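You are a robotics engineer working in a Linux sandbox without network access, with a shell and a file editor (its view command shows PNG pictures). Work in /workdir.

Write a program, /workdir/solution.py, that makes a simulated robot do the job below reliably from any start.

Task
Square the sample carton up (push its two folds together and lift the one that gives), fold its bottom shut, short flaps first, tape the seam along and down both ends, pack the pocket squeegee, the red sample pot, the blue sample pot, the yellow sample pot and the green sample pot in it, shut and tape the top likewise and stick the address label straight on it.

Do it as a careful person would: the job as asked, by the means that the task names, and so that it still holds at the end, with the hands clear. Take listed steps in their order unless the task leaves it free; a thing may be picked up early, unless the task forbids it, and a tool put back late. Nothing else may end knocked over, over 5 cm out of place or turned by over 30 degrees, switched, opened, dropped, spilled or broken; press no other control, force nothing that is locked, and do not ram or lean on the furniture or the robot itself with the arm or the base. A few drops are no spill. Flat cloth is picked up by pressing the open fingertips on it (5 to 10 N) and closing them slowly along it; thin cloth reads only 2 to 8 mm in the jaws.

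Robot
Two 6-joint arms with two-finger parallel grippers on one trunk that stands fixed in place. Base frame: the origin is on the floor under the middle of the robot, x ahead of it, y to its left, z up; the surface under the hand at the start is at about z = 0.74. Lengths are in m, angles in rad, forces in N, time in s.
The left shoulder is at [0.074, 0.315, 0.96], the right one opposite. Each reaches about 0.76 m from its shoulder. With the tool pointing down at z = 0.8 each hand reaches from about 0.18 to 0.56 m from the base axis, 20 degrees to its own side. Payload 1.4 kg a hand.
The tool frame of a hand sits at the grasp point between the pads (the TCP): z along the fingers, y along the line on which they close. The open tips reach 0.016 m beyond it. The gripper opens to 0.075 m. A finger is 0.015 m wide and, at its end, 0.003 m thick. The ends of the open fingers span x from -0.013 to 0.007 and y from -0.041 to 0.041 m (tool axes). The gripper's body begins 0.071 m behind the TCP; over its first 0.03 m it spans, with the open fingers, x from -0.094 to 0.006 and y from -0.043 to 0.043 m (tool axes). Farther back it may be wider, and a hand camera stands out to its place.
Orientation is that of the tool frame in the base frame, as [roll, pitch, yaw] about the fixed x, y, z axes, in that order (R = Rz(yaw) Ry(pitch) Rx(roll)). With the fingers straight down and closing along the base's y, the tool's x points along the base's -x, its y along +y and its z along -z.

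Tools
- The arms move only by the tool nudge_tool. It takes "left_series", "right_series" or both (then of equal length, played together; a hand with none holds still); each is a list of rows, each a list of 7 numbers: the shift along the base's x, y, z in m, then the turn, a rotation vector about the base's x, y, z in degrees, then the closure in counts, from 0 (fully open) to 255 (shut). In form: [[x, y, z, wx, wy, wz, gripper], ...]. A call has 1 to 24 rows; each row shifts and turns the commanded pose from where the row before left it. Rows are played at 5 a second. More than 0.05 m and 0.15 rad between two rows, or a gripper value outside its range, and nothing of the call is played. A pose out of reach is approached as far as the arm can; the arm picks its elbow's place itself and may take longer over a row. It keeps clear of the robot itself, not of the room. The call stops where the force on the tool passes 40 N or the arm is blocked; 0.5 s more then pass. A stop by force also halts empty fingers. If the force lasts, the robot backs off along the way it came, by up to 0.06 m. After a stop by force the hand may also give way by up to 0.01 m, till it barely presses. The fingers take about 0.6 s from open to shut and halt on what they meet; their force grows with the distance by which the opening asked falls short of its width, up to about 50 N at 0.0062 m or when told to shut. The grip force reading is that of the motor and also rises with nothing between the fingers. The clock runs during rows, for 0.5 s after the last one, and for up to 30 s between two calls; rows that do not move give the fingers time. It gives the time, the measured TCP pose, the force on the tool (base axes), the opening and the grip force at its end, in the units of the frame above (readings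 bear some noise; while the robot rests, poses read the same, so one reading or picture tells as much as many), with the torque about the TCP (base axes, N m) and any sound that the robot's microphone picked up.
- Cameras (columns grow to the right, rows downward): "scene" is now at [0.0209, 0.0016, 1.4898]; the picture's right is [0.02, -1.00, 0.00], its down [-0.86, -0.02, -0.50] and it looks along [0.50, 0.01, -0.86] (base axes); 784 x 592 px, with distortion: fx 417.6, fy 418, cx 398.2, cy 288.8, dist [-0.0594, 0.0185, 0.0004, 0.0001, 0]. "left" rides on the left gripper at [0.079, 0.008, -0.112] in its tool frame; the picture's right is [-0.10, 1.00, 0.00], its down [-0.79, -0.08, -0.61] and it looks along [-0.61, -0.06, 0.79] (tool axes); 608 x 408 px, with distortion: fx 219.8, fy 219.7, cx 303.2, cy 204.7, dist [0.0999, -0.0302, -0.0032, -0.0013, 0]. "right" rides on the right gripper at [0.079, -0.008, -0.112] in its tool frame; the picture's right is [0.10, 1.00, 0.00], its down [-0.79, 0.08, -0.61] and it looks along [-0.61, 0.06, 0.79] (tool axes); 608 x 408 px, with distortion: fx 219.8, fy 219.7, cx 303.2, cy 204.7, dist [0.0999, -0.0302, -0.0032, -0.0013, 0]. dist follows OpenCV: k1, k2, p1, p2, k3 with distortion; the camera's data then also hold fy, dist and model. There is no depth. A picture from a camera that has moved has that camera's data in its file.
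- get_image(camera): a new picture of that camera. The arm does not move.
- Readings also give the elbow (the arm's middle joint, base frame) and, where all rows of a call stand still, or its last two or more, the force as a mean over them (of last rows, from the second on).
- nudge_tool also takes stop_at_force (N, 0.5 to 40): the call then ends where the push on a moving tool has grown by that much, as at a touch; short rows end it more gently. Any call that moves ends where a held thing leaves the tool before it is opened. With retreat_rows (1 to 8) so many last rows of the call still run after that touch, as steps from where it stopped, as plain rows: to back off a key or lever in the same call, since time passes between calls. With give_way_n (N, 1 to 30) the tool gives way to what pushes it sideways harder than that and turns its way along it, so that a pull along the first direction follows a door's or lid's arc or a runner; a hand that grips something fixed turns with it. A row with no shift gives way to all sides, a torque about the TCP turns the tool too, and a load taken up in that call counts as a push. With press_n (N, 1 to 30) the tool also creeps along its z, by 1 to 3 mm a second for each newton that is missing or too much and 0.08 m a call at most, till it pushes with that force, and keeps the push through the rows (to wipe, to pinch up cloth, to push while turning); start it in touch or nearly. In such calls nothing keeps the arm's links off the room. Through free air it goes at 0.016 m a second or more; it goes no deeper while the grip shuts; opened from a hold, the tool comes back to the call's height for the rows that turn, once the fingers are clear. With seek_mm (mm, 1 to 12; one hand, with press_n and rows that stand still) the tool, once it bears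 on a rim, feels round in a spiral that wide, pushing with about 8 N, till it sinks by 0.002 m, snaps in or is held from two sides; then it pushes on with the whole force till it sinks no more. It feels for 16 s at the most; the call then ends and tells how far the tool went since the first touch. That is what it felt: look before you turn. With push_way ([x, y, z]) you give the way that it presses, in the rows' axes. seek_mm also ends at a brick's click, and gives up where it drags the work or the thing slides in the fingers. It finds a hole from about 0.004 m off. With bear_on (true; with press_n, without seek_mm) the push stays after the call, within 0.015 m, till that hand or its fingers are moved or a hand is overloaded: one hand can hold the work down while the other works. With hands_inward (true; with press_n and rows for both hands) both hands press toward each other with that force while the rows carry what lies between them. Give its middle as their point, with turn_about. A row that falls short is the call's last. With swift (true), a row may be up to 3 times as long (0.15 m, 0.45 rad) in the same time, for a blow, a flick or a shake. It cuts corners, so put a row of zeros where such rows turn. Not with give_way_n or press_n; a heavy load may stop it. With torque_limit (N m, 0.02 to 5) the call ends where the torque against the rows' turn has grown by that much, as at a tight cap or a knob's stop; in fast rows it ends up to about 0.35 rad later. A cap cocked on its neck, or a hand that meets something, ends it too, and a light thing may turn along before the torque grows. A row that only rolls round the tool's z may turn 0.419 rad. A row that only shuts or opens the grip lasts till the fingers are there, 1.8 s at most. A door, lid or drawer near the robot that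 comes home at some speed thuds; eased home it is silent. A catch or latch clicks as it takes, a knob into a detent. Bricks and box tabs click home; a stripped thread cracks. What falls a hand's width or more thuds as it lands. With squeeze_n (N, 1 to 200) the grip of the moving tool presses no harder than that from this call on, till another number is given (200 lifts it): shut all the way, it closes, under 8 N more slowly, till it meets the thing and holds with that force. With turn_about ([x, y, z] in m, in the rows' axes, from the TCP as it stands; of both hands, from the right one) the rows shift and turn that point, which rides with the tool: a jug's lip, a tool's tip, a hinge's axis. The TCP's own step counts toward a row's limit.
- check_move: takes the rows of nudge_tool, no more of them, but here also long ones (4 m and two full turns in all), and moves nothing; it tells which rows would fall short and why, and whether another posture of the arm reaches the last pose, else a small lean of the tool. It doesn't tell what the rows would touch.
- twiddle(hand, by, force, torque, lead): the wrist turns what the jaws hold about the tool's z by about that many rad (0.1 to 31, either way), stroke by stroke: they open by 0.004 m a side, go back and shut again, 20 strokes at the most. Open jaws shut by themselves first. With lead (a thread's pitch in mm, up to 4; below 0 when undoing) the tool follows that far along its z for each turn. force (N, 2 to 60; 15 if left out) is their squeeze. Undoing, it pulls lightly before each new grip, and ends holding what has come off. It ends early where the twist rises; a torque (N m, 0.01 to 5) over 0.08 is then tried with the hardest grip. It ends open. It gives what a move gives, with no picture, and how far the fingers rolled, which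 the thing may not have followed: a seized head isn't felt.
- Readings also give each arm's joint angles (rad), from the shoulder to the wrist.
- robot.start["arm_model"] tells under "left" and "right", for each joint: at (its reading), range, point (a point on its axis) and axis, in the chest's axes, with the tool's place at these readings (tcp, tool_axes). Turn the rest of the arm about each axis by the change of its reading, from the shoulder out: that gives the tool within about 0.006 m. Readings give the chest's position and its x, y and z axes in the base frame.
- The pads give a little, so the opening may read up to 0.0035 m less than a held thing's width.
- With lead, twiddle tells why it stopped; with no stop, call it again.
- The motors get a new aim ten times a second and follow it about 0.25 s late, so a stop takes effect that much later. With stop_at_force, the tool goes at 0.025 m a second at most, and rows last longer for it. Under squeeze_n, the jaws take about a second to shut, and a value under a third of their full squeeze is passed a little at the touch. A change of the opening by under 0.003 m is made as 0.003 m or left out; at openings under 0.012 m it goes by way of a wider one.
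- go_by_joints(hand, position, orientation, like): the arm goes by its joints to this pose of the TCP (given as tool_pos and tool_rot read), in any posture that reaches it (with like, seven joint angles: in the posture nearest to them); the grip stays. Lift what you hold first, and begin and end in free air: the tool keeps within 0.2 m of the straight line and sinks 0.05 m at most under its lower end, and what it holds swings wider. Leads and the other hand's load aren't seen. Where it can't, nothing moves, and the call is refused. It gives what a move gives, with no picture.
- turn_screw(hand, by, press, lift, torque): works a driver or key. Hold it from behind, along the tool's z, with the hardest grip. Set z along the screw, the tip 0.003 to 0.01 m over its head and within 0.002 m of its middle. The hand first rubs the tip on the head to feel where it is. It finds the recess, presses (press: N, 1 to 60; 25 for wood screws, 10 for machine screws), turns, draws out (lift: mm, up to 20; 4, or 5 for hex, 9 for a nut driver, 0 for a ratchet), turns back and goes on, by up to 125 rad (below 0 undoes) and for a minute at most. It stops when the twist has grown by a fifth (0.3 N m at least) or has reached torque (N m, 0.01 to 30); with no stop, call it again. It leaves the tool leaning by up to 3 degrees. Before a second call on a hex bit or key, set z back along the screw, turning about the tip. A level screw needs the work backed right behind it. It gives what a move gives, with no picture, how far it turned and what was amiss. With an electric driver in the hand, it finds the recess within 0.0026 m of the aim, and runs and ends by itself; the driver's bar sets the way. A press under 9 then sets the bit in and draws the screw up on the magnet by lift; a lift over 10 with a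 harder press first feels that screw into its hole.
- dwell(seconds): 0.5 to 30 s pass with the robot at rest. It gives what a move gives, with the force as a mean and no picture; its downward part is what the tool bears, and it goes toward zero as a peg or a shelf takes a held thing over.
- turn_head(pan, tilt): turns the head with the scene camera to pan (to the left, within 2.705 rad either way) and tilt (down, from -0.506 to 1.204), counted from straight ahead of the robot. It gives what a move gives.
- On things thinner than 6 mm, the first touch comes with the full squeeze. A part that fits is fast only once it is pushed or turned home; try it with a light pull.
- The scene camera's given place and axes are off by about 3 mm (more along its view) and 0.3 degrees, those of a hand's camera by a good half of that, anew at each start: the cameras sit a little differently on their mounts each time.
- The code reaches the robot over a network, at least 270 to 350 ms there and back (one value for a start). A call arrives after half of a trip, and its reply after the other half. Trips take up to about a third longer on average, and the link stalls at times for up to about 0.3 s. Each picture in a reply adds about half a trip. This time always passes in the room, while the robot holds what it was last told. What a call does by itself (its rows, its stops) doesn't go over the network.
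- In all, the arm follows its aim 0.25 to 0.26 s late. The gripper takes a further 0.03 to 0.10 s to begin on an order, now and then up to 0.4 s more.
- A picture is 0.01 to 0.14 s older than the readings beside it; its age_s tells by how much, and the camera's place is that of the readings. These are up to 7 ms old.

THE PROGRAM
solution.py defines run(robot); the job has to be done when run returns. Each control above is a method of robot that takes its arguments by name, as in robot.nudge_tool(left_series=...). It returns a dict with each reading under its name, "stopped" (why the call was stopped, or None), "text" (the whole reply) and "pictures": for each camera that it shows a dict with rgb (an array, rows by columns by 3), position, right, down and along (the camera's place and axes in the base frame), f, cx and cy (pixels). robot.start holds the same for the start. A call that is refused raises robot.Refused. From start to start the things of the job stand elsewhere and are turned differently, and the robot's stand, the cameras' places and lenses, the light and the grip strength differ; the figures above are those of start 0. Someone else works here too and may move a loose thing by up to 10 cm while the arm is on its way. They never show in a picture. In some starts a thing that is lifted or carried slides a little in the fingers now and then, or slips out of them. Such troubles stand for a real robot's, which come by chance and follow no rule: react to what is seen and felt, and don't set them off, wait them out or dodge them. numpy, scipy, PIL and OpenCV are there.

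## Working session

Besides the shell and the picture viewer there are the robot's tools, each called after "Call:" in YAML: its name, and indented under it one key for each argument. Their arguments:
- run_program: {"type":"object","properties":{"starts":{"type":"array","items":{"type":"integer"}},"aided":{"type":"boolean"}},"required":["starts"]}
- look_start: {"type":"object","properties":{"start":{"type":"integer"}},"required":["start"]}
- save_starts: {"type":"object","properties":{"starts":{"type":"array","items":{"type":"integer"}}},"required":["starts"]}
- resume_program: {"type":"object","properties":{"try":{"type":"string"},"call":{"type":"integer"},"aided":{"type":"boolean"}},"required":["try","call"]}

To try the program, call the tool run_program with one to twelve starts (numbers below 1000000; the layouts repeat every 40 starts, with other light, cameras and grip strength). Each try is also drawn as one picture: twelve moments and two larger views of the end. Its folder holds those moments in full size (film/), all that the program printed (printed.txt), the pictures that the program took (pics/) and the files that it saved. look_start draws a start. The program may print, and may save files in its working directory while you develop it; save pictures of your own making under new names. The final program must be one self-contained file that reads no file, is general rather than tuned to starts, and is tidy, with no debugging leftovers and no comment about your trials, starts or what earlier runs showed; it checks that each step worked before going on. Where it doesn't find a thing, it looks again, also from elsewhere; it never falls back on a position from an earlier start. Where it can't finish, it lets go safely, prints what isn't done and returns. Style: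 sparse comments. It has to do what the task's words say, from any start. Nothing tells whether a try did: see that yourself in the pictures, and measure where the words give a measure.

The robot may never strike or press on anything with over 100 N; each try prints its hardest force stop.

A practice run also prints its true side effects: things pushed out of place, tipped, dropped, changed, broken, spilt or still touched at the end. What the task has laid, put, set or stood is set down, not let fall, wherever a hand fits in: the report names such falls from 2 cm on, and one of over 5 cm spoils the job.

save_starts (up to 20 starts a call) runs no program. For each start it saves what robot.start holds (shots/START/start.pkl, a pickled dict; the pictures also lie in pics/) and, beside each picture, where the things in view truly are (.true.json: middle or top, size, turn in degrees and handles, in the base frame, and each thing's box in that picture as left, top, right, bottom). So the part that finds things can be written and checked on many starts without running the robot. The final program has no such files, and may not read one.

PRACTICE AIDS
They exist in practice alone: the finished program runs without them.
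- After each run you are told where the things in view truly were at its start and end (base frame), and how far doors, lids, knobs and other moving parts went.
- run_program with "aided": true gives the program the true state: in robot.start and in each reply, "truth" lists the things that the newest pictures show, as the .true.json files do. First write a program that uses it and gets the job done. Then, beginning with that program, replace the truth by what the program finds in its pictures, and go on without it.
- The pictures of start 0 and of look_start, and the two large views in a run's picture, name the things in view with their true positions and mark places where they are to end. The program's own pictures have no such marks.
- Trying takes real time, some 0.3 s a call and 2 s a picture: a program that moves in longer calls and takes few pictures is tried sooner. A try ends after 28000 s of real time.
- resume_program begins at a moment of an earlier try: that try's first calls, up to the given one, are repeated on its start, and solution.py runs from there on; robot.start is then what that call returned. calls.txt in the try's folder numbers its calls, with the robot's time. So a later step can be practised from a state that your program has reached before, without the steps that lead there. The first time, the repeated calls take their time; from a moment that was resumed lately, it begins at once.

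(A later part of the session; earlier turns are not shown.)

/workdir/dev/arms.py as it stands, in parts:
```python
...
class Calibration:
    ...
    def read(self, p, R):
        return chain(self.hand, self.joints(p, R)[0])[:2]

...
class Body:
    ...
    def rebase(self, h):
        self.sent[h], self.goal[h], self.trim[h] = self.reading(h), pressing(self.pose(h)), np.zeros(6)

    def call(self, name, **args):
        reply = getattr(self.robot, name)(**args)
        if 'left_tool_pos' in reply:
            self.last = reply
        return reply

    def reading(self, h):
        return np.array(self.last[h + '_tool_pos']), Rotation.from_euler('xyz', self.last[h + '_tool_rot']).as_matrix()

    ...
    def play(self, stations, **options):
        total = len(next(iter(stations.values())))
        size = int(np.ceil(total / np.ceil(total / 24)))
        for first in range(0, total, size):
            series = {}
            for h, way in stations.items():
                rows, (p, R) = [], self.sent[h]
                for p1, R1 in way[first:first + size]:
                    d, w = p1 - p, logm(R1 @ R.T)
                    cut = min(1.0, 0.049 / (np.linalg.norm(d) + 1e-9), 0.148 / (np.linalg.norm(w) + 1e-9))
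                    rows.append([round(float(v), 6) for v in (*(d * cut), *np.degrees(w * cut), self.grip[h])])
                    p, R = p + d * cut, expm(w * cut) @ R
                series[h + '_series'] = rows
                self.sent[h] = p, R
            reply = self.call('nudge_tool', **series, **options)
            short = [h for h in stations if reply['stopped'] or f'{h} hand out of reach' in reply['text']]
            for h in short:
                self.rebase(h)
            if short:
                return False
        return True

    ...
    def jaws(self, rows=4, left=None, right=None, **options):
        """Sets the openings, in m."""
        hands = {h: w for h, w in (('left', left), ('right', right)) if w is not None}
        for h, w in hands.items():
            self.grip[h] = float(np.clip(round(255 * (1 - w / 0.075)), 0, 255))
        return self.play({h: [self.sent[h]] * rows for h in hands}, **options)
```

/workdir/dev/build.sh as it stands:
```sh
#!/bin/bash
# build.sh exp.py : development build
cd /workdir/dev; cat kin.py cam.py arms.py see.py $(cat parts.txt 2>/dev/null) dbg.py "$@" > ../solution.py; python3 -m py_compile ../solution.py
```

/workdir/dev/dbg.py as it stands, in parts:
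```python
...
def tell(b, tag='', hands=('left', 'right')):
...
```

```bash
cd /workdir/dev; cat job.py gun.py room.py; cat e24.py e25.py e26.py
```

```text
HALF_L, HALF_W = 0.107, 0.0765
TIP = vec(-0.003, 0, 0.016)


def leaning(toward, deg, camera):
    """Tool axes for fingers that point down while the hand leans toward a level direction."""
    a = np.radians(deg)
    return frame(-unit(toward) * np.sin(a) - Z * np.cos(a), camera)


def touch(point, R, force=(0, 0, 0), tip=TIP):
    return pressing((point - R @ tip, R), force, point)


def both(body, poses, **options):
    return body.move(**{h: [p[h] for p in poses] for h in SIDE}, **options)


def clamp(c, u, pitch, force=0.0, gap=0.0, lean=42):
    """Both closed hands on the end walls of a carton with middle c and long axis u (to the right)."""
    poses = {}
    for h in SIDE:
        n = -SIDE[h] * u
        R = rot(u, pitch) @ leaning(n, lean, np.cross(u, Z))
        poses[h] = touch(c + (HALF_L + gap) * n, R, -force * n, vec(-0.003, 0, 0.0165))
    return poses


def short_flap(h, rim, u, a, moment=0.0):
    n, near, t = -SIDE[h] * u, np.cross(u, Z), np.radians(a)
    out, r = n * np.cos(t) + Z * np.sin(t), np.interp(a, (80, 135), (0.06, 0.042))
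    point = rim + HALF_L * n + r * (Z * np.cos(t) - n * np.sin(t)) + 0.003 * out + 0.032 * near
    return touch(point, leaning(n, np.interp(a, (0, 90, 135), (35, 28, 16)), near), -moment / r * out)


def fold_short(body, rim, u):
    def at(a, loaded=True):
        return {h: short_flap(h, rim, u, a, loaded * np.interp(a, (-5, 0, 30, 140), (0, 0.08, 0.2, 0.42))) for h in SIDE}
    both(body, [at(-25)])
    body.settle('left', 'right')
    both(body, [at(a) for a in range(-15, 136, 10)], step=0.012)
    tell(body, 'short deep'); body.look(); angles(body)
    body.call('dwell', seconds=30)
    both(body, [at(a, max(0.0, (a - 85) / 50)) for a in range(125, 54, -10)], step=0.015)
    both(body, [{h: shifted(p, 0.06 * Z - 0.05 * SIDE[h] * u) for h, p in at(55, 0).items()}])


def long_flap(h, rim, u, a, moment=0.0):
    n, t = SIDE[h] * np.cross(Z, u), np.radians(a)
    out = n * np.cos(t) + Z * np.sin(t)
    point = rim + 0.004 * Z + HALF_W * n + 0.054 * (Z * np.cos(t) - n * np.sin(t)) + 0.003 * out - 0.004 * SIDE[h] * u
    if h == 'left':
        R, tip = leaning(0.3 * n - u, 50, -n), vec(0.006, 0, 0.016)
    else:
        R, tip = leaning(n + 0.6 * u, 48, n + 0.6 * u), vec(np.interp(a, (0, 70), (-0.01, 0.005)), 0, 0.016)
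    return touch(point, R, -moment / 0.054 * out, tip)


def holding(rim, u, s, force, height=0.0):
    return touch(rim + (0.006 + height) * Z + s * u, leaning(-u, 45, -u), -force * Z, vec(0.007, 0, 0.016))


def fold_long(body, rim, u):
    def at(a, loaded=True):
        return {h: long_flap(h, rim, u, a, loaded * np.interp(a, (-5, 0, 20, 90), (0, 0.15, 0.35, 0.5))) for h in SIDE}
    swing(body, **{h: shifted(p, 0.05 * Z) for h, p in at(-22).items()})
    both(body, [at(-22)])
    body.settle('left', 'right')
    for a in (-8, 0, 5, 10, 16, 23, 30, 38, 46, 54, 62, 70, 78, 85, 88):
        body.follow([at(a)], step=0.012)
        if a in (16, 38, 62, 88):
            tell(body, f'long {a} {body.extra("left").round(1)} {body.extra("right").round(1)}')
            body.look(); angles(body)
    body.call('dwell', seconds=30)
    body.follow([at(a, max(0.0, (a - 50) / 40)) for a in range(80, 39, -10)], step=0.015)
    body.relax('left', 'right')
    both(body, [at(20, 0)], step=0.015)
    body.move(right=shifted(at(10, 0)['right'], 0.04 * Z + 0.1 * u), left=shifted(at(20, 0)['left'], 0.04 * Z))
    tell(body, 'free'); body.look(); angles(body)


def hold_down(body, rim, u, s):
    body.jaws(left=0.07, rows=1)
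    body.move(left=holding(rim, u, s, 0, 0.08))
    body.move(left=holding(rim, u, s, 0, 0.05))
    body.settle('left')
    body.follow([{'left': holding(rim, u, s, f, z)} for f, z in ((2, 0.032), (5, 0.022), (9, 0.012), (14, 0.002))], step=0.012)
    body.jaws(left=0.036)
    body.follow([{'left': holding(rim, u, s, 18)}] * 2, yielding=('left',), step=0.012)
    tell(body, 'held'); body.look(); angles(body)


def carry(body, c, u, c1, u1, pitch=48):
    swing(body, **clamp(c + 0.1 * Z, u, pitch, 0, 0.04))
    both(body, [clamp(c, u, pitch, 0, 0.02)])
    body.settle('left', 'right')
    both(body, [clamp(c, u, pitch), clamp(c, u, pitch, 6), clamp(c + 0.02 * Z, u, pitch, 6), clamp(c1 + 0.02 * Z, u1, pitch, 6),
                clamp(c1 - 0.002 * Z, u1, pitch, 6), clamp(c1, u1, pitch), clamp(c1, u1, pitch, 0, 0.03)], step=0.012, turn=0.05)
    both(body, [clamp(c1 + 0.16 * Z, u1, pitch, 0, 0.03, 10)])


def flip(body, c, u, c1, below, ahead):
    """Rolls the carton a quarter turn forward; its middle is so far from the lower and the forward side."""
    first, last, u1 = 66, -22, -Y
    c, c1 = vec(*c[:2], TABLE + below), vec(*c1[:2], TABLE + ahead)
    swing(body, **clamp(vec(*c[:2], 1.02), u, 50, 0, 0.04, 15))
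    both(body, [clamp(c + 0.04 * Z, u, first, 0, 0.03), clamp(c, u, first, 0, 0.02)])
    body.settle('left', 'right')
    both(body, [clamp(c, u, first), clamp(c, u, first, 6)], step=0.008, rest=2)
    tell(body, 'clamped')
    way = [clamp(c + 0.02 * Z, u, first, 6)]
    for a in np.linspace(0, first - last, 12):
        height = below * np.cos(np.radians(a)) + ahead * np.sin(np.radians(a)) + np.interp(a, (0, 60, 88), (0.02, 0.016, 0.006))
        way.append(clamp(vec(*c1[:2], TABLE + height), u1, first - a, 6))
    both(body, way, step=0.02, turn=0.08)
    tell(body, 'turned'); body.look(); angles(body)
    both(body, [clamp(c1 - 0.002 * Z, u1, last, 6), clamp(c1, u1, last), clamp(c1, u1, last, 0, 0.03)], step=0.008)
    both(body, [clamp(c1 + 0.03 * Z, u1, 20, 0, 0.04), clamp(vec(*c1[:2], 1.02), u1, 50, 0, 0.05, 15)])


ROLLER = vec(0.139, -0.049, 0)
GRIP_AT = vec(-0.055, -0.017, -0.006)
GRIP = rot(Y, -15) @ DOWN @ rot(Z, 180)


def upright_gun(u, lean):
    """The gun's axes, nose down, to lay tape along -u."""
    return rot(np.cross(Z, u), -lean) @ np.column_stack([-Z, u, np.cross(u, Z)])


def rolling(point, G, force=(0, 0, 0)):
    return pressing((point + G @ (GRIP_AT - ROLLER), G @ GRIP), force, point)


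def roller_now(body):
    p, R = body.pose('right')
    G = R @ GRIP.T
    return p + G @ (ROLLER - GRIP_AT), G


def take_gun(body, o, yaw):
    g = o + rot(Z, yaw) @ GRIP_AT
    while body.margin('right', (g, rot(Z, yaw) @ GRIP)) < 0.1:
        yaw += 2
    R = rot(Z, yaw) @ GRIP
    body.jaws(right=0.07, rows=1)
    swing(body, right=(g + 0.2 * Z, rot(Z, 15) @ R))
    body.move(right=(g + 0.05 * Z, R))
    body.settle('right')
    body.move(right=(g, R), step=0.015)
    body.settle('right')
    body.jaws(right=0, rows=5)
    body.load['right'] = 3.7, GRIP.T @ (vec(0.015, 0, 0) - GRIP_AT)
    body.move(right=[(g + 0.1 * Z, R), (g + vec(0, 0.05, 0.25), rot(Z, 15) @ R)], step=0.025)


def corner_hold(top, u, force, height=0.0):
    w = np.cross(Z, u)
    return touch(top - 0.07 * u + 0.054 * w + height * Z, leaning(w - u, 58, vec(-1, 1, 0)), -force * Z, vec(0.004, 0, 0.016))


def lay_tape(body, rim, u):
    top, end, r = rim + 0.006 * Z, HALF_L + 0.002, 0.012

    def go(*way):
        ok = body.move(right=[rolling(top + s * u + z * Z, upright_gun(u, lean), f) for s, z, lean, f in way], step=0.008, turn=0.05)
        gtell(body, f'{way[-1][0]:.3f} {way[-1][1]:.3f} {way[-1][2]} {ok}', top, u)
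    body.move(right=rolling(top + (end + r + 0.015) * u - 0.055 * Z, upright_gun(u, 5)), step=0.025)
    body.settle('right')
    go((end + r, -0.055, 5, 0 * u), (end + r, -0.055, 5, -4 * u))
    go((end + r, -0.012, 5, -4 * u))
    go((end + r, -0.008, 5, -1 * u), (end + r, 0.018, 8, -0.5 * u))
    go((end - 0.012, 0.018, 12, 0 * u))
    body.settle('right')
    go((end - 0.014, r, 12, 0 * u), (end - 0.016, r, 12, -6 * Z))
    go((0.025, r, 15, -9 * Z))
    body.look(); angles(body)
    keep(body, 'half', rim=rim, u=u)
    body.relax('left')
    p = pressing(body.pose('left'))
    body.move(left=[shifted(p, 0.02 * Z)], step=0.015)
    body.jaws(left=0, rows=1)
    body.move(left=[corner_hold(top, u, 0, 0.03), corner_hold(top, u, 0, 0.012)], step=0.02)
    body.settle('left')
    body.follow([{'left': corner_hold(top, u, f)} for f in (3, 8, 12, 12)], yielding=('left',), step=0.012)
    body.look(); angles(body)
    go((-0.02, r, 20, -8 * Z), (-0.085, r, 36, -8 * Z))
    go((-0.1, r, 42, -4 * Z), (-end - 0.008, 0.006, 45, -2 * Z))
    body.look(); angles(body)
    go((-end - r, -0.012, 47, 0 * u), (-end - r, -0.014, 47, 4 * u))
    go((-end - r, -0.058, 47, 4 * u))
    body.look(); angles(body)
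    keep(body, 'down', rim=rim, u=u)
    for lean in (42, 37, 32):
        go((-end - r, -0.058, lean, 4 * u))
    go((-end - r, -0.058, 32, 0 * u), (-end - 0.03, -0.05, 30, 0 * u), (-end - 0.03, 0.0, 22, 0 * u))
    go((-end - 0.02, 0.06, 15, 0 * u))
    body.move(right=rolling(top + 0.2 * u + 0.07 * Z, upright_gun(u, 10)))
    body.look(); angles(body)


def beads(a, b, radius, count):
    return [np.r_[vec(*a) + t * (vec(*b) - vec(*a)), radius] for t in np.linspace(0, 1, count)]


def finger_beads():
    z = np.linspace(0.0145, -0.068, 9)
    thick = np.interp(z, (-0.05, -0.012, 0.016), (0.022, 0.006, 0.003))
    back = np.interp(z, (-0.068, -0.038, -0.009, 0.016), (-0.075, -0.056, -0.033, -0.013))
    return np.array([b for z, t, x in zip(z, thick, back) for b in beads((0.007 - t / 2, t / 2, z), (x + t / 2, t / 2, z), t / 2, 4)])


FINGER = finger_beads()
PALM = np.array([b for y in (-0.028, 0, 0.028) for b in beads((-0.009, y, -0.086), (-0.079, y, -0.086), 0.016, 4)]
                + beads((-0.044, 0, -0.115), (-0.044, 0, -0.166), 0.032, 3)
                + beads((-0.01, 0, -0.135), (0.07, 0, -0.122), 0.007, 6) + [(0.083, 0, -0.117, 0.019)])


def hand_beads(pose, width):
    """Balls (x, y, z, radius) that cover a hand."""
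    finger = FINGER + vec(0, width / 2, 0, 0)
    local = np.r_[finger, finger * vec(1, -1, 1, 1), PALM]
    return np.c_[pose[0] + local[:, :3] @ pose[1].T, local[:, 3]]


def arm_beads(h, pose, width=0.0):
    _, _, P, axes = chain(h, ik(h, *pose[:2])[0])
    return np.r_[hand_beads(pose, width), beads(P[2], P[3], 0.042, 9), beads(P[3], P[4], 0.04, 3),
                 beads(P[4], P[4] + 0.075 * SIDE[h] * axes[4], 0.036, 3)]


def block(centre, R, half, rounding=0.0):
    return np.asarray(centre, float), R, np.asarray(half, float) - rounding, rounding


def clearance(balls, blocks):
    least = 1.0
    for centre, R, half, rounding in blocks:
        d = abs((balls[:, :3] - centre) @ R) - half
        least = min(least, (np.linalg.norm(np.maximum(d, 0), axis=1) + np.minimum(d.max(1), 0) - rounding - balls[:, 3]).min())
    return least


def between(a, b):
    return (np.linalg.norm(a[:, None, :3] - b[None, :, :3], axis=2) - a[:, None, 3] - b[None, :, 3]).min()


def run(robot):
    body, m = restore(robot, '039_start16', 'half')
    rim, u = m['rim'], m['u']
    top, end, r = rim + 0.006 * Z, HALF_L + 0.002, 0.012

    def at(s, z, lean, f=0 * u):
        return rolling(top + s * u + z * Z, upright_gun(u, lean), f)

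    def roll(*way):
        for w in way:
            body.follow([{'right': at(*w)}], limit=6, yielding=('right',), step=0.008, turn=0.05)
            gtell(body, f'{w[0]:.3f} {w[1]:.3f} {w[2]} {body.extra("right").round(1)}', top, u)
    body.relax('left')
    p = pressing(body.pose('left'))
    body.move(left=[shifted(p, 0.02 * Z)], step=0.015)
    body.jaws(left=0, rows=1)
    body.move(left=[corner_hold(top, u, 0, 0.03), corner_hold(top, u, 0, 0.012)], step=0.02)
    body.settle('left')
    body.follow([{'left': corner_hold(top, u, f)} for f in (3, 8, 12, 12)], yielding=('left',), step=0.012)
    roll(*[(s, r, np.interp(s, (-0.1, -0.02, 0.025), (40, 20, 15)), -f * Z) for s, f in ((0.02, 8), (0, 8), (-0.02, 8), (-0.04, 8), (-0.06, 8), (-0.08, 7), (-0.095, 6))])
    keep(body, 'edge', rim=rim, u=u)
    body.relax('right')
    body.move(right=[at(-0.098, r + 0.002, 41), at(-0.105, r + 0.008, 42), at(-end - r - 0.008, r + 0.002, 45)], step=0.008, turn=0.05)
    body.settle('right'); gtell(body, 'over', top, u)
    body.move(right=at(-end - r - 0.006, -0.012, 47), step=0.008)
    body.settle('right'); gtell(body, 'beside', top, u)
    body.look()
    roll((-end - r, -0.012, 47, 2 * u), (-end - r, -0.012, 47, 4 * u), *[(-end - r, z, 47, 4 * u) for z in (-0.024, -0.036, -0.048, -0.058)])
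    body.look(); angles(body)
    keep(body, 'down', rim=rim, u=u)
    roll(*[(-end - r, -0.058, lean, 4 * u) for lean in (42, 37, 32)])
    body.relax('right')
    for w in ((-end - r - 0.002, -0.058, 32), (-end - 0.035, -0.05, 30), (-end - 0.035, 0.0, 22), (-end - 0.03, 0.06, 15)):
        body.move(right=at(*w), step=0.008, turn=0.05); gtell(body, str(w), top, u)
    body.move(right=at(0.2, 0.07, 10))
    body.look(); angles(body)
    body.relax('left')
    body.move(left=corner_hold(top, u, 0, 0.06))
    swing(body, left=PARK['left'])
    o, yaw = vec(0.407, -0.555, 0.769), 15
    R = rot(Z, yaw) @ GRIP
    g = o + rot(Z, 7) @ GRIP_AT
    swing(body, right=(g + vec(0, 0.05, 0.25), rot(Z, 15) @ R))
    body.move(right=[(g + 0.1 * Z, R), (g + 0.02 * Z, R)], step=0.025)
    body.settle('right'); tell(body, 'above')
    body.move(right=(g, R), step=0.008); tell(body, 'down')
    body.load['right'] = 0.0, np.zeros(3)
    body.move(right=(g, R)); tell(body, 'unloaded')
    body.jaws(right=0.07)
    body.relax('right')
    body.move(right=[(g + 0.1 * Z, R), (g + 0.2 * Z, rot(Z, 15) @ R)])
    body.look(); angles(body)
    keep(body, 'taped', rim=rim, u=u)
    target = top + end * u - 0.03 * Z
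    swing(body, right=eye_pose(body, 'right', target, target + 0.1 * u + 0.1 * np.cross(u, Z) + 0.17 * Z))
    body.look('right')
    swing(body, right=PARK['right'])
    body.look()


def walls(b):
    P = stand_truth(b); log({k: v for k, v in P.items()})
    T = b.robot.truth
    L = [vec(*T[k]['centre']) for k in b.robot.fresh if k.endswith('wall') or k == 'sample carton']
    log([(k, T[k]['centre'], T[k].get('yaw')) for k in b.robot.fresh if k.endswith(('wall', 'carton', 'inside'))])


def run(robot):
    b, m = restore(robot, '040_start16', 'taped')
    flip(b, vec(0.44, -0.072, 0), rot(Z, -41) @ X, vec(0.41, -0.08, 0), 0.126, 0.0785)
    swing(b, **PARK)
    b.look(); angles(b); walls(b)
    keep(b, 'lying')
    flip(b, vec(0.41, -0.08, 0), -Y, vec(0.41, -0.08, 0), 0.0785, 0.057)
    swing(b, **PARK)
    b.look(); angles(b); walls(b)
    keep(b, 'upright')


def pinch(point, along, dip, side=1):
    z = along * np.cos(np.radians(dip)) - Z * np.sin(np.radians(dip))
    R = frame(z, side * np.cross(Z, along))
    return point - R @ vec(-0.003, 0, 0.016), R


def ltell(b, tag):
    tell(b, tag, ('right',))
    b.look()
    T = b.robot.truth
    log('   ', [(T[k]['centre'], T[k]['yaw'], T[k]['tilt'], T[k]['foot_top_z']) for k in b.robot.fresh if 'label' in k])


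def run(robot):
    b, m = restore(robot, '041_start16', 'lying')
    L = rot(Z, -1) @ X; W = np.cross(Z, L); A = rot(Z, 10) @ L
    tip = vec(0.483, -0.394, 0.815) - 0.041 * L
    side, dip = 1, 28
    b.jaws(right=0.04, rows=1)
    swing(b, right=pinch(tip - 0.03 * A + 0.12 * Z, A, 35, side))
    b.move(right=pinch(tip - 0.03 * A, A, dip, side)); b.settle('right')
    ltell(b, 'before'); b.look('right')
    b.move(right=pinch(tip, A, dip, side), step=0.01); b.settle('right')
    ltell(b, 'at'); b.look('right')
    b.jaws(right=0)
    ltell(b, 'shut'); b.look('right')
    keep(b, 'pinched')
    for d, up in ((0.012, 0.003), (0.03, 0.012), (0.045, 0.04), (0.045, 0.08)):
        b.move(right=pinch(tip - d * L + up * Z, A, dip, side), step=0.006)
        ltell(b, f'pull {d}')
    b.look('right')
    b.move(right=pinch(tip - 0.045 * L + 0.16 * Z, A, dip, side), step=0.015)
    ltell(b, 'up'); b.look('right')
    keep(b, 'peeled')
```

```bash
cd /workdir; cat runs/041_start16/log.txt | cut -c1-400
```

```text
  !! #261 left margin 0.01 at 25/26 j4 [0.317 0.017 1.028]
  !! #263 right margin -0.27 at 0/2 j4 [ 0.544 -0.178  0.908]
  #263 nudge_tool ["left hand out of reach, approached as far as the arm can: row 7 (row 7: the arm would meet the robot's body; short by 0.004 m and 0.0 rad)"]
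  !! #264 right margin 0.06 at 0/1 j4 [ 0.536 -0.172  0.868]
  !! #265 right margin 0.06 at 0/1 j4 [ 0.536 -0.172  0.868]
#266 t=580.5 clamped | l [344.   3. 866.] lag [ 1.  7. -2.] [ 2.  -0.2  0.8] F [-6.  9.  1.] w 0.0 | r [ 545. -163.  898.] lag [25. -4. 29.] [-0.2 -7.4 -0.4] F [ 6. -5.  0.] w 69.0
#268 t=589.4 turned | l [405.  45. 831.] lag [ -6.   7. -11.] [ 2.5  0.4 -0.9] F [-6.  7. -2.] w 0.0 | r [ 440. -200.  879.] lag [28. -2. 38.] [ 0.5 -4.6  5.9] F [-10.  -5.   2.] w 69.3
    bb=90.4 bw=91.2 Fb=90.4 Ft=0.4 lb=91.1 lt=1.3 lw=88.8 rt=-0 rw=88.8 ('carton', [0.418, -0.048, 0.916], -82.0, 166)
    rt=-0 rw=88.8 ('carton', [0.42, -0.063, 0.895], -84.0, 180) ('pe gun', [0.405, -0.547, 0.769], 15.0, 0)
{'right': array([ 0.43 , -0.171,  0.819]), 'front': array([ 0.42 , -0.063,  0.895])}
[('sample carton', [0.42, -0.063, 0.895], -84.0), ('sample carton right wall', [0.43, -0.171, 0.819], None)]
KEEP lying at call 273 t=600.3
#278 t=612.4 clamped | l [405.  48. 821.] lag [ 7. 10. -0.] [ 1.3 -0.5  3.1] F [ 0. 10.  2.] w 0.0 | r [ 424. -211.  851.] lag [ 27. -13.  31.] [-2.1 -5.9 -0.8] F [  1. -10.  -1.] w 68.8
#279 t=618.2 turned | l [398.  41. 818.] lag [-14.   3.   0.] [ 3.7  2.4 -1.1] F [-6.  7. -1.] w 0.0 | r [ 474. -203.  831.] lag [62. -5. 13.] [ 4.3 -7.6 -2.2] F [-8. -4.  2.] w 69.3
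    bb=90.3 Fb=90.3 lb=90.5 lt=1.3 lw=88.8 rb=90.7 rt=-0 rw=88.8 ('carton', [0.497, -0.052, 0.817], -75.0, 97)
    rt=-0 rw=88.8 ('carton', [0.494, -0.056, 0.792], -79.0, 90) ('pe gun', [0.405, -0.547, 0.769], 15.0, 0)
{'right': array([ 0.439, -0.177,  0.792]), 'front': array([ 0.494, -0.056,  0.792])}
[('sample carton', [0.494, -0.056, 0.792], -79.0), ('sample carton right wall', [0.439, -0.177, 0.792], None)]
KEEP upright at call 284 t=629.4
```

```bash
cd /workdir/dev; python3 - <<'E'
s=open('arms.py').read()
s=s.replace("""            short = [h for h in stations if reply['stopped'] or f'{h} hand out of reach' in reply['text']]
            for h in short:
                self.rebase(h)
            if short:
                return False
""","""            if reply['stopped'] or 'hand out of reach' in reply['text']:
                for h in stations:
                    self.rebase(h)
                return False
""")
s=s.replace("""    def call(self, name, **args):""","""    def anchor(self, h):
        \"\"\"Makes the robot's commanded pose known again; for a hand in free air.\"\"\"
        p, R = self.reading(h)
        self.call('go_by_joints', hand=h, position=list(p), orientation=list(Rotation.from_matrix(R).as_euler('xyz')),
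                  like=self.last[h + '_joint angles'])
        self.rebase(h)
        self.sent[h] = p, R

    def call(self, name, **args):""")
open('arms.py','w').write(s)
s=open('e26.py').read()
s=s.replace("    b.jaws(right=0.04, rows=1)\n","    b.anchor('right'); tell(b, 'anchored')\n    b.jaws(right=0.04, rows=1)\n")
open('e26.py','w').write(s)
E
./build.sh e26.py; cat see.py
```

```text
TABLE = 0.74
PARK = {h: (vec(0.27, 0.52 * SIDE[h], 0.99), rot(Z, 35 * SIDE[h]) @ rot(Y, -25) @ DOWN) for h in SIDE}


def box_corners(lo, hi):
    return np.array([[x, y, z] for x in (lo[0], hi[0]) for y in (lo[1], hi[1]) for z in (lo[2], hi[2])])


def hand_hulls(width):
    """Convex pieces that cover a hand, in tool axes."""
    w = width / 2
    hulls = [box_corners((-0.094, -0.05, -0.11), (0.008, 0.05, -0.069))]
    for s in (-1, 1):
        hulls.append(np.r_[box_corners((-0.013, s * w, 0.016), (0.007, s * (w + 0.004), 0.016)),
                           box_corners((-0.06, s * w, -0.085), (0.008, s * (w + 0.034), -0.06))])
    return hulls


def robot_mask(view, hands=None):
    """Where the robot may stand in front of the table."""
    mask = np.zeros((view.h, view.w), np.uint8)
    ball = box_corners((-1, -1, -1), (1, 1, 1)) * 0.6
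    ball = np.r_[ball, np.eye(3), -np.eye(3)]
    solids = [box_corners((-0.1, -0.42, 0.85), (0.165, 0.42, 0.895))]
    for h, (p, R, width) in view.hands.items():
        if hands is not None and h not in hands:
            continue
        solids += [p + c @ R.T for c in hand_hulls(width)]
        if h != view.name:
            P = chain(h, ik(h, p, R)[0])[2]
            links = [(P[0], P[1], 0.055), (P[1], P[2], 0.055), (P[2], P[3], 0.055), (P[3], P[4], 0.055),
                     (P[4], p + R @ vec(-0.044, 0, -0.1), 0.04),
                     (p + R @ vec(-0.02, 0, -0.13), p + R @ vec(0.085, 0, -0.122), 0.028)]
            solids += [np.r_[a + r * ball, b + r * ball] for a, b, r in links]
    for pts in solids:
        i, j = np.triu_indices(len(pts), 1)
        pts = np.concatenate([pts[i] + t * (pts[j] - pts[i]) for t in np.linspace(0, 1, 7)])
        c = (pts - view.p) @ view.R
        pts = pts[c[:, 2] > 0.45 * np.linalg.norm(c, axis=1)]
        if len(pts) > 2:
            cv2.fillConvexPoly(mask, cv2.convexHull(view.project(pts).astype(np.int32)), 1)
    mask = cv2.dilate(mask, np.ones((7, 7), np.uint8))
    mask[:3] = mask[-3:] = 1
    mask[:, :3] = mask[:, -3:] = 1
    return mask


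def brightness(view):
    return cv2.GaussianBlur(np.log(view.rgb.astype(np.float32).mean(2) + 20), (0, 0), 0.8)


def along_edges(edges, spacing):
    points, tangents = [], []
    for a, b in edges:
        n = max(2, int(np.linalg.norm(b - a) / spacing))
        points += [a + t * (b - a) for t in (np.arange(n) + 0.5) / n]
        tangents += [unit(b - a)] * n
    return np.array(points), np.array(tangents)


def flat_outline():
    """Outline of the flat carton about the middle of its lower long wall, anticlockwise."""
    a, b = 0.122, 0.126
    lines = [(-0.1, -a, 0.042, -a), (0.049, -b, 0.25, -b), (0.25, b, 0.049, b), (0.042, a, -0.1, a),
             (0.2505, -b, 0.2505, -0.055), (0.2545, -0.045, 0.2545, 0.045), (0.2505, 0.055, 0.2505, b),
             (-0.1005, a, -0.1005, 0.052), (-0.1045, 0.045, -0.1045, -0.045), (-0.1005, -0.052, -0.1005, -a)]

    def point(u, v):
        return vec(u, v, min(0.013, 0.0075 + (u + 0.105) * 0.035))
    return along_edges([(point(*l[:2]), point(*l[2:])) for l in lines], 0.008)


def on_table(x):
    return vec(x[0], x[1], TABLE), _rz(x[2])


def bright_edges(view, light, mask, points, inward, reach):
    """For each model point the strongest rise in brightness nearby, across its edge."""
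    px = view.project(points)
    t = view.project(points + 0.002 * np.cross(inward, Z)) - px
    normal = np.c_[-t[:, 1], t[:, 0]] / (np.linalg.norm(t, axis=1)[:, None] + 1e-9)
    normal *= np.sign((normal * (view.project(points + 0.002 * inward) - px)).sum(1))[:, None]
    s = np.arange(-reach, reach + 0.1, 0.25)
    line = px[:, None] + normal[:, None] * s[None, :, None]
    where = [line[..., 1], line[..., 0]]
    hidden = map_coordinates(mask, where, order=0, cval=1) > 0
    rise = np.gradient(map_coordinates(light, where, order=1, mode='nearest'), axis=1) * 4 * ~hidden
    k = rise.argmax(1)
    seen = ~hidden[:, len(s) // 2] & ((points - view.p) @ view.R[:, 2] > 0.03)
    return line[np.arange(len(px)), k], normal, seen & (rise.max(1) > 0.03) & (k > 0) & (k < len(s) - 1), seen


def find_flat(view):
    """Place and turn of the flat carton in a picture from the head, and how well it fits (0 to 1)."""
    points, tangents = flat_outline()
    inward = np.cross(Z, tangents)
    light, mask, cell = brightness(view), robot_mask(view), 0.003
    xs, ys = np.arange(-0.05, 0.95, cell), np.arange(-0.7, 0.7, cell)
    grid = np.stack([*np.meshgrid(xs, ys, indexing='ij'), np.full((len(xs), len(ys)), TABLE + 0.012)], -1)
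    top = cv2.GaussianBlur(view.sample(grid, light), (0, 0), 1.0)
    free = view.sample(grid, 1.0 - mask.astype(np.float32)) > 0.99
    gx, gy = [g * free for g in np.gradient(top)]
    i0, i1, j0, j1 = 85, 235, 120, 345
    best = (-1e9,)
    for yaw in np.radians(np.arange(-150, -29, 1.5)):
        R = _rz(yaw)
        score = np.zeros((i1 - i0, j1 - j0), np.float32)
        for (di, dj), n in zip(np.round((points[::2] @ R.T)[:, :2] / cell).astype(int).clip(-85, 95), inward[::2] @ R.T):
            part = np.s_[i0 + di:i1 + di, j0 + dj:j1 + dj]
            score += np.clip(gx[part] * n[0] + gy[part] * n[1], -0.02, 0.06)
        i, j = np.unravel_index(score.argmax(), score.shape)
        best = max(best, (score[i, j], xs[i0 + i], ys[j0 + j], yaw))
    x = np.array(best[1:])
    for reach in (4, 3, 2):
        o, R = on_table(x)
        target, normal, ok, seen = bright_edges(view, light, mask, o + points @ R.T, inward @ R.T, reach)

        def error(x):
            o, R = on_table(x)
            return ((view.project(o + points[ok] @ R.T) - target[ok]) * normal[ok]).sum(1)
        if ok.sum() < 20:
            return x, 0.0
        x = least_squares(error, x, loss='cauchy', f_scale=0.7).x
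    return x, (abs(error(x)) < 1.5).sum() / len(points)


def survey_poses(body, h, flat, count, seed):
    """Varied postures from which the hand's camera sees most of the flat carton."""
    o, R = on_table(flat)
    middle = o + R @ vec(0.075, 0, 0.01)
    rng, found = np.random.default_rng(seed), []
    for _ in range(3000):
        R = rot(Z, -SIDE[h] * rng.uniform(-20, 120)) @ rot(X, rng.uniform(-40, 40)) @ rot(Y, rng.uniform(-40, 25)) @ DOWN
        eye = middle - R @ unit(vec(-0.22, 0, 1)) * rng.uniform(0.29, 0.36)
        p = eye - R @ vec(0.079, 0, -0.112)
        q, margin = body.cal[h].joints(p, R)
        if margin > 0.25 and 0.88 < p[2] < 1.02 and eye[2] > 0.97 and 0.24 < p[0] < middle[0] + 0.04:
            found.append((q, (p, R)))
    chosen = [min(found, key=lambda f: np.linalg.norm(f[0][3:] - vec(1.0, PI / 2, 0)))]
    while len(chosen) < count:
        chosen.append(max(found, key=lambda f: min(np.linalg.norm(f[0] - c[0]) for c in chosen)))
    way = chosen[:1]
    rest = chosen[1:]
    while rest:
        way.append(rest.pop(int(np.argmin([np.linalg.norm(c[0] - way[-1][0]) for c in rest]))))
    return [pose for _, pose in way]


class Survey:
    """Fits both arms and the head's camera to pictures of the flat carton."""

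    def __init__(self, body, view, flat):
        self.body, self.shots = body, []
        self.points, tangents = flat_outline()
        self.inward = np.cross(Z, tangents)
        self.x = np.r_[flat, np.zeros(42)]
        self.sigma = np.r_[1.0, 1.0, 1.0, 0.003, 0.003, 0.005, np.radians([0.25] * 3), Calibration.SIGMA, Calibration.SIGMA]
        self.prior = self.x.copy()
        self.add(view)

    @staticmethod
    def part(h):
        return np.s_[9:27] if h == 'left' else np.s_[27:45]

    def place(self, view, x):
        if view.name == 'scene':
            p, R = view.given
            view.p, view.R = p + R @ x[3:6], R @ expm(x[6:9])
        else:
            view.p, view.R = Calibration(view.name, x[self.part(view.name)]).camera(view.reading, *view.given)

    def error(self, shot, x):
        view, target, normal, ok = shot
        self.place(view, x)
        o, R = on_table(x)
        return ((view.project(o + self.points[ok] @ R.T) - target[ok]) * normal[ok]).sum(1)

    def solve(self, shots, free, scale):
        def full(y):
            x = self.x.copy()
            x[free] = y
            return x

        def errors(y):
            x = full(y)
            e = np.concatenate([self.error(s, x) for s in shots]) / scale
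            return np.r_[0.5 * np.sign(e) * np.sqrt(np.log1p(e * e)), ((x - self.prior) / self.sigma)[free]]
        return full(least_squares(errors, self.x[free], x_scale=self.sigma[free].clip(0, 0.05), max_nfev=12).x)

    def match(self, view, light, mask, x, reach):
        self.place(view, x)
        o, R = on_table(x)
        *found, seen = bright_edges(view, light, mask, o + self.points @ R.T, self.inward @ R.T, reach)
        return (view, *found), seen.sum()

    def add(self, view):
        light, mask = brightness(view), robot_mask(view)
        if view.name == 'scene':
            self.shots.append(self.match(view, light, mask, self.x, 3)[0])
            return True
        known = [s for s in self.shots if s[0].name == view.name]
        free, before, best = self.part(view.name), self.x, (0.6, None, None)
        for reaches in ((8, 5, 3, 2), (28, 18, 12, 8, 5, 3, 2), (16, 12, 8, 5, 3, 2)):
            self.x = before
            for reach in reaches:
                shot, seen = self.match(view, light, mask, self.x, reach)
                self.x = self.solve(known + [shot], free, max(1.0, reach / 4))
            share = (abs(self.error(shot, self.x)) < 1.5).sum() / max(seen, 60)
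            if share > best[0]:
                best = share, self.x, shot
            if share > 0.9:
                break
        self.x = before
        if best[1] is None:
            return False
        self.x = best[1]
        self.shots.append(best[2])
        self.apply()
        return True

    def apply(self):
        for h in SIDE:
            self.body.cal[h] = Calibration(h, self.x[self.part(h)].copy())
            self.body.goal[h] = pressing(self.body.cal[h].true(*self.body.sent[h]))
        self.body.head = self.x[3:9].copy()

    def finish(self):
        self.x = self.solve(self.shots, np.s_[:], 1.0)
        self.apply()
        return self.x[:3].copy()


def swing(body, **goals):
    """Moves through free air, evenly in the joints."""
    ways = {}
    for h, goal in goals.items():
        q0, q1 = (body.cal[h].joints(*pose[:2])[0] for pose in (body.aim(h), goal))
        body.trim[h] = np.zeros(6)
        ways[h] = q0, q1
    n = max(int(np.ceil(np.abs(q1 - q0).max() / 0.095)) for q0, q1 in ways.values()) + 1
    return body.move(**{h: [body.cal[h].true(*chain(h, q0 + (q1 - q0) * (k + 1) / n)[:2]) for k in range(n)]
                        for h, (q0, q1) in ways.items()}, step=0.049, turn=0.148)


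def calibrate(body):
    swing(body, **PARK)
    body.call('turn_head', pan=-0.1, tilt=1.0)
    view = body.look()
    flat, fit = find_flat(view)
    if fit < 0.5:
        raise Trouble('the flat carton was not found')
    survey = Survey(body, view, flat)
    for h in SIDE:
        good = 0
        for pose in survey_poses(body, h, flat, 6, 0):
            swing(body, **{h: pose})
            good += survey.add(body.look(h))
        swing(body, **{h: PARK[h]})
        if good < 3:
            raise Trouble(f'the {h} hand could not be checked against the carton')
    return survey.finish()
```

Call:
resume_program:
  try: "041_start16"
  call: 273
  aided: true

```text
start 16: the program ran to its end; ended at 629 s after 24 calls; force stops 0; side effects: parcel label is still touched; picture: runs/045_start16/film.png
truly, at the start (base frame, m): sample carton middle [0.407, -0.03, 0.742], turned -85.0 degrees; pocket squeegee middle [0.456, 0.258, 0.755], turned 105.0 degrees; sample carton inside top [0.363, -0.034, 0.818], turned -85.0 degrees; red sample pot middle [0.387, 0.2, 0.765], turned 90.0 degrees; blue sample pot middle [0.37, 0.285, 0.765], turned 99.0 degrees; yellow sample pot middle [0.304, 0.183, 0.765], turned 108.0 degrees; green sample pot middle [0.287, 0.268, 0.765], turned 117.0 degrees; address label middle [0.483, -0.394, 0.815], turned -91.0 degrees; sample carton front bottom flap middle [0.319, -0.038, 0.742], turned to 0.0 degrees (shut 90.0, open 0.0); sample carton left bottom flap middle [0.32, -0.007, 0.748], turned to 0.0 degrees (shut 90.0, open 0.0); sample carton back bottom flap middle [0.331, -0.187, 0.751], turned to 0.0 degrees (shut 90.0, open 0.0); goods tray middle [0.379, 0.243, 0.746], turned 102.0 degrees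; sample carton left wall middle [0.405, 0.0, 0.748], turned to 2.0 degrees (shut 90.0, open 0.0); sample carton back wall middle [0.419, -0.18, 0.751], turned to 178.0 degrees (shut 90.0, open 0.0); sample carton left top flap middle [0.49, 0.006, 0.748], turned to 0.0 degrees (shut 90.0, open 0.0); sample carton front top flap middle [0.496, -0.023, 0.742], turned to 0.0 degrees (shut 90.0, open 0.0)
truly, at the end (base frame, m): sample carton middle [0.42, -0.063, 0.895], turned -84.0 degrees; pocket squeegee middle [0.456, 0.258, 0.755], turned 105.0 degrees; red sample pot middle [0.387, 0.2, 0.765], turned 90.0 degrees; blue sample pot middle [0.37, 0.285, 0.765], turned 99.0 degrees; yellow sample pot middle [0.304, 0.183, 0.765], turned 108.0 degrees; green sample pot middle [0.287, 0.268, 0.765], turned 117.0 degrees; address label middle [0.425, -0.392, 0.942], turned -88.0 degrees; label feeder middle [0.509, -0.394, 0.777], turned -91.0 degrees; red tape gun middle [0.405, -0.547, 0.769], turned 15.0 degrees; sample carton right top flap middle [0.346, -0.179, 0.819], turned to -0.0 degrees (shut 90.0, open 0.0); sample carton right wall middle [0.43, -0.171, 0.819], turned to 88.8 degrees (shut 90.0, open 0.0); sample carton front top flap middle [0.332, -0.072, 0.895], turned to 0.4 degrees (shut 90.0, open 0.0); goods tray middle [0.379, 0.243, 0.746], turned 102.0 degrees; leaflet middle [0.684, -0.176, 0.873], turned -91.0 degrees; sample carton back top flap middle [0.332, -0.075, 0.743], turned to 1.2 degrees (shut 90.0, open 0.0)
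truly, parts that move: sample carton front bottom flap turns from 90 (shut) to 0 (open) degrees: 0 at the start, 0 to 90.4 on the way, 90.4 at the end; sample carton left bottom flap turns from 90 (shut) to 0 (open) degrees: 0 at the start, 0 to 0 on the way, 0 at the end; sample carton back bottom flap turns from 90 (shut) to 0 (open) degrees: 0 at the start, 0 to 0 on the way, 0 at the end; sample carton left wall turns from 90 (shut) to 0 (open) degrees: 2 at the start, 2 to 2 on the way, 2 at the end; sample carton back wall turns from 90 (shut) to 0 (open) degrees: 178 at the start, 178 to 178 on the way, 178 at the end; sample carton left top flap turns from 90 (shut) to 0 (open) degrees: 0 at the start, 0 to 1.3 on the way, 1.3 at the end; sample carton front top flap turns from 90 (shut) to 0 (open) degrees: 0 at the start, 0 to 0.4 on the way, 0.4 at the end; sample carton right top flap turns from 90 (shut) to 0 (open) degrees: -0 at the start, -0 to -0 on the way, -0 at the end
```

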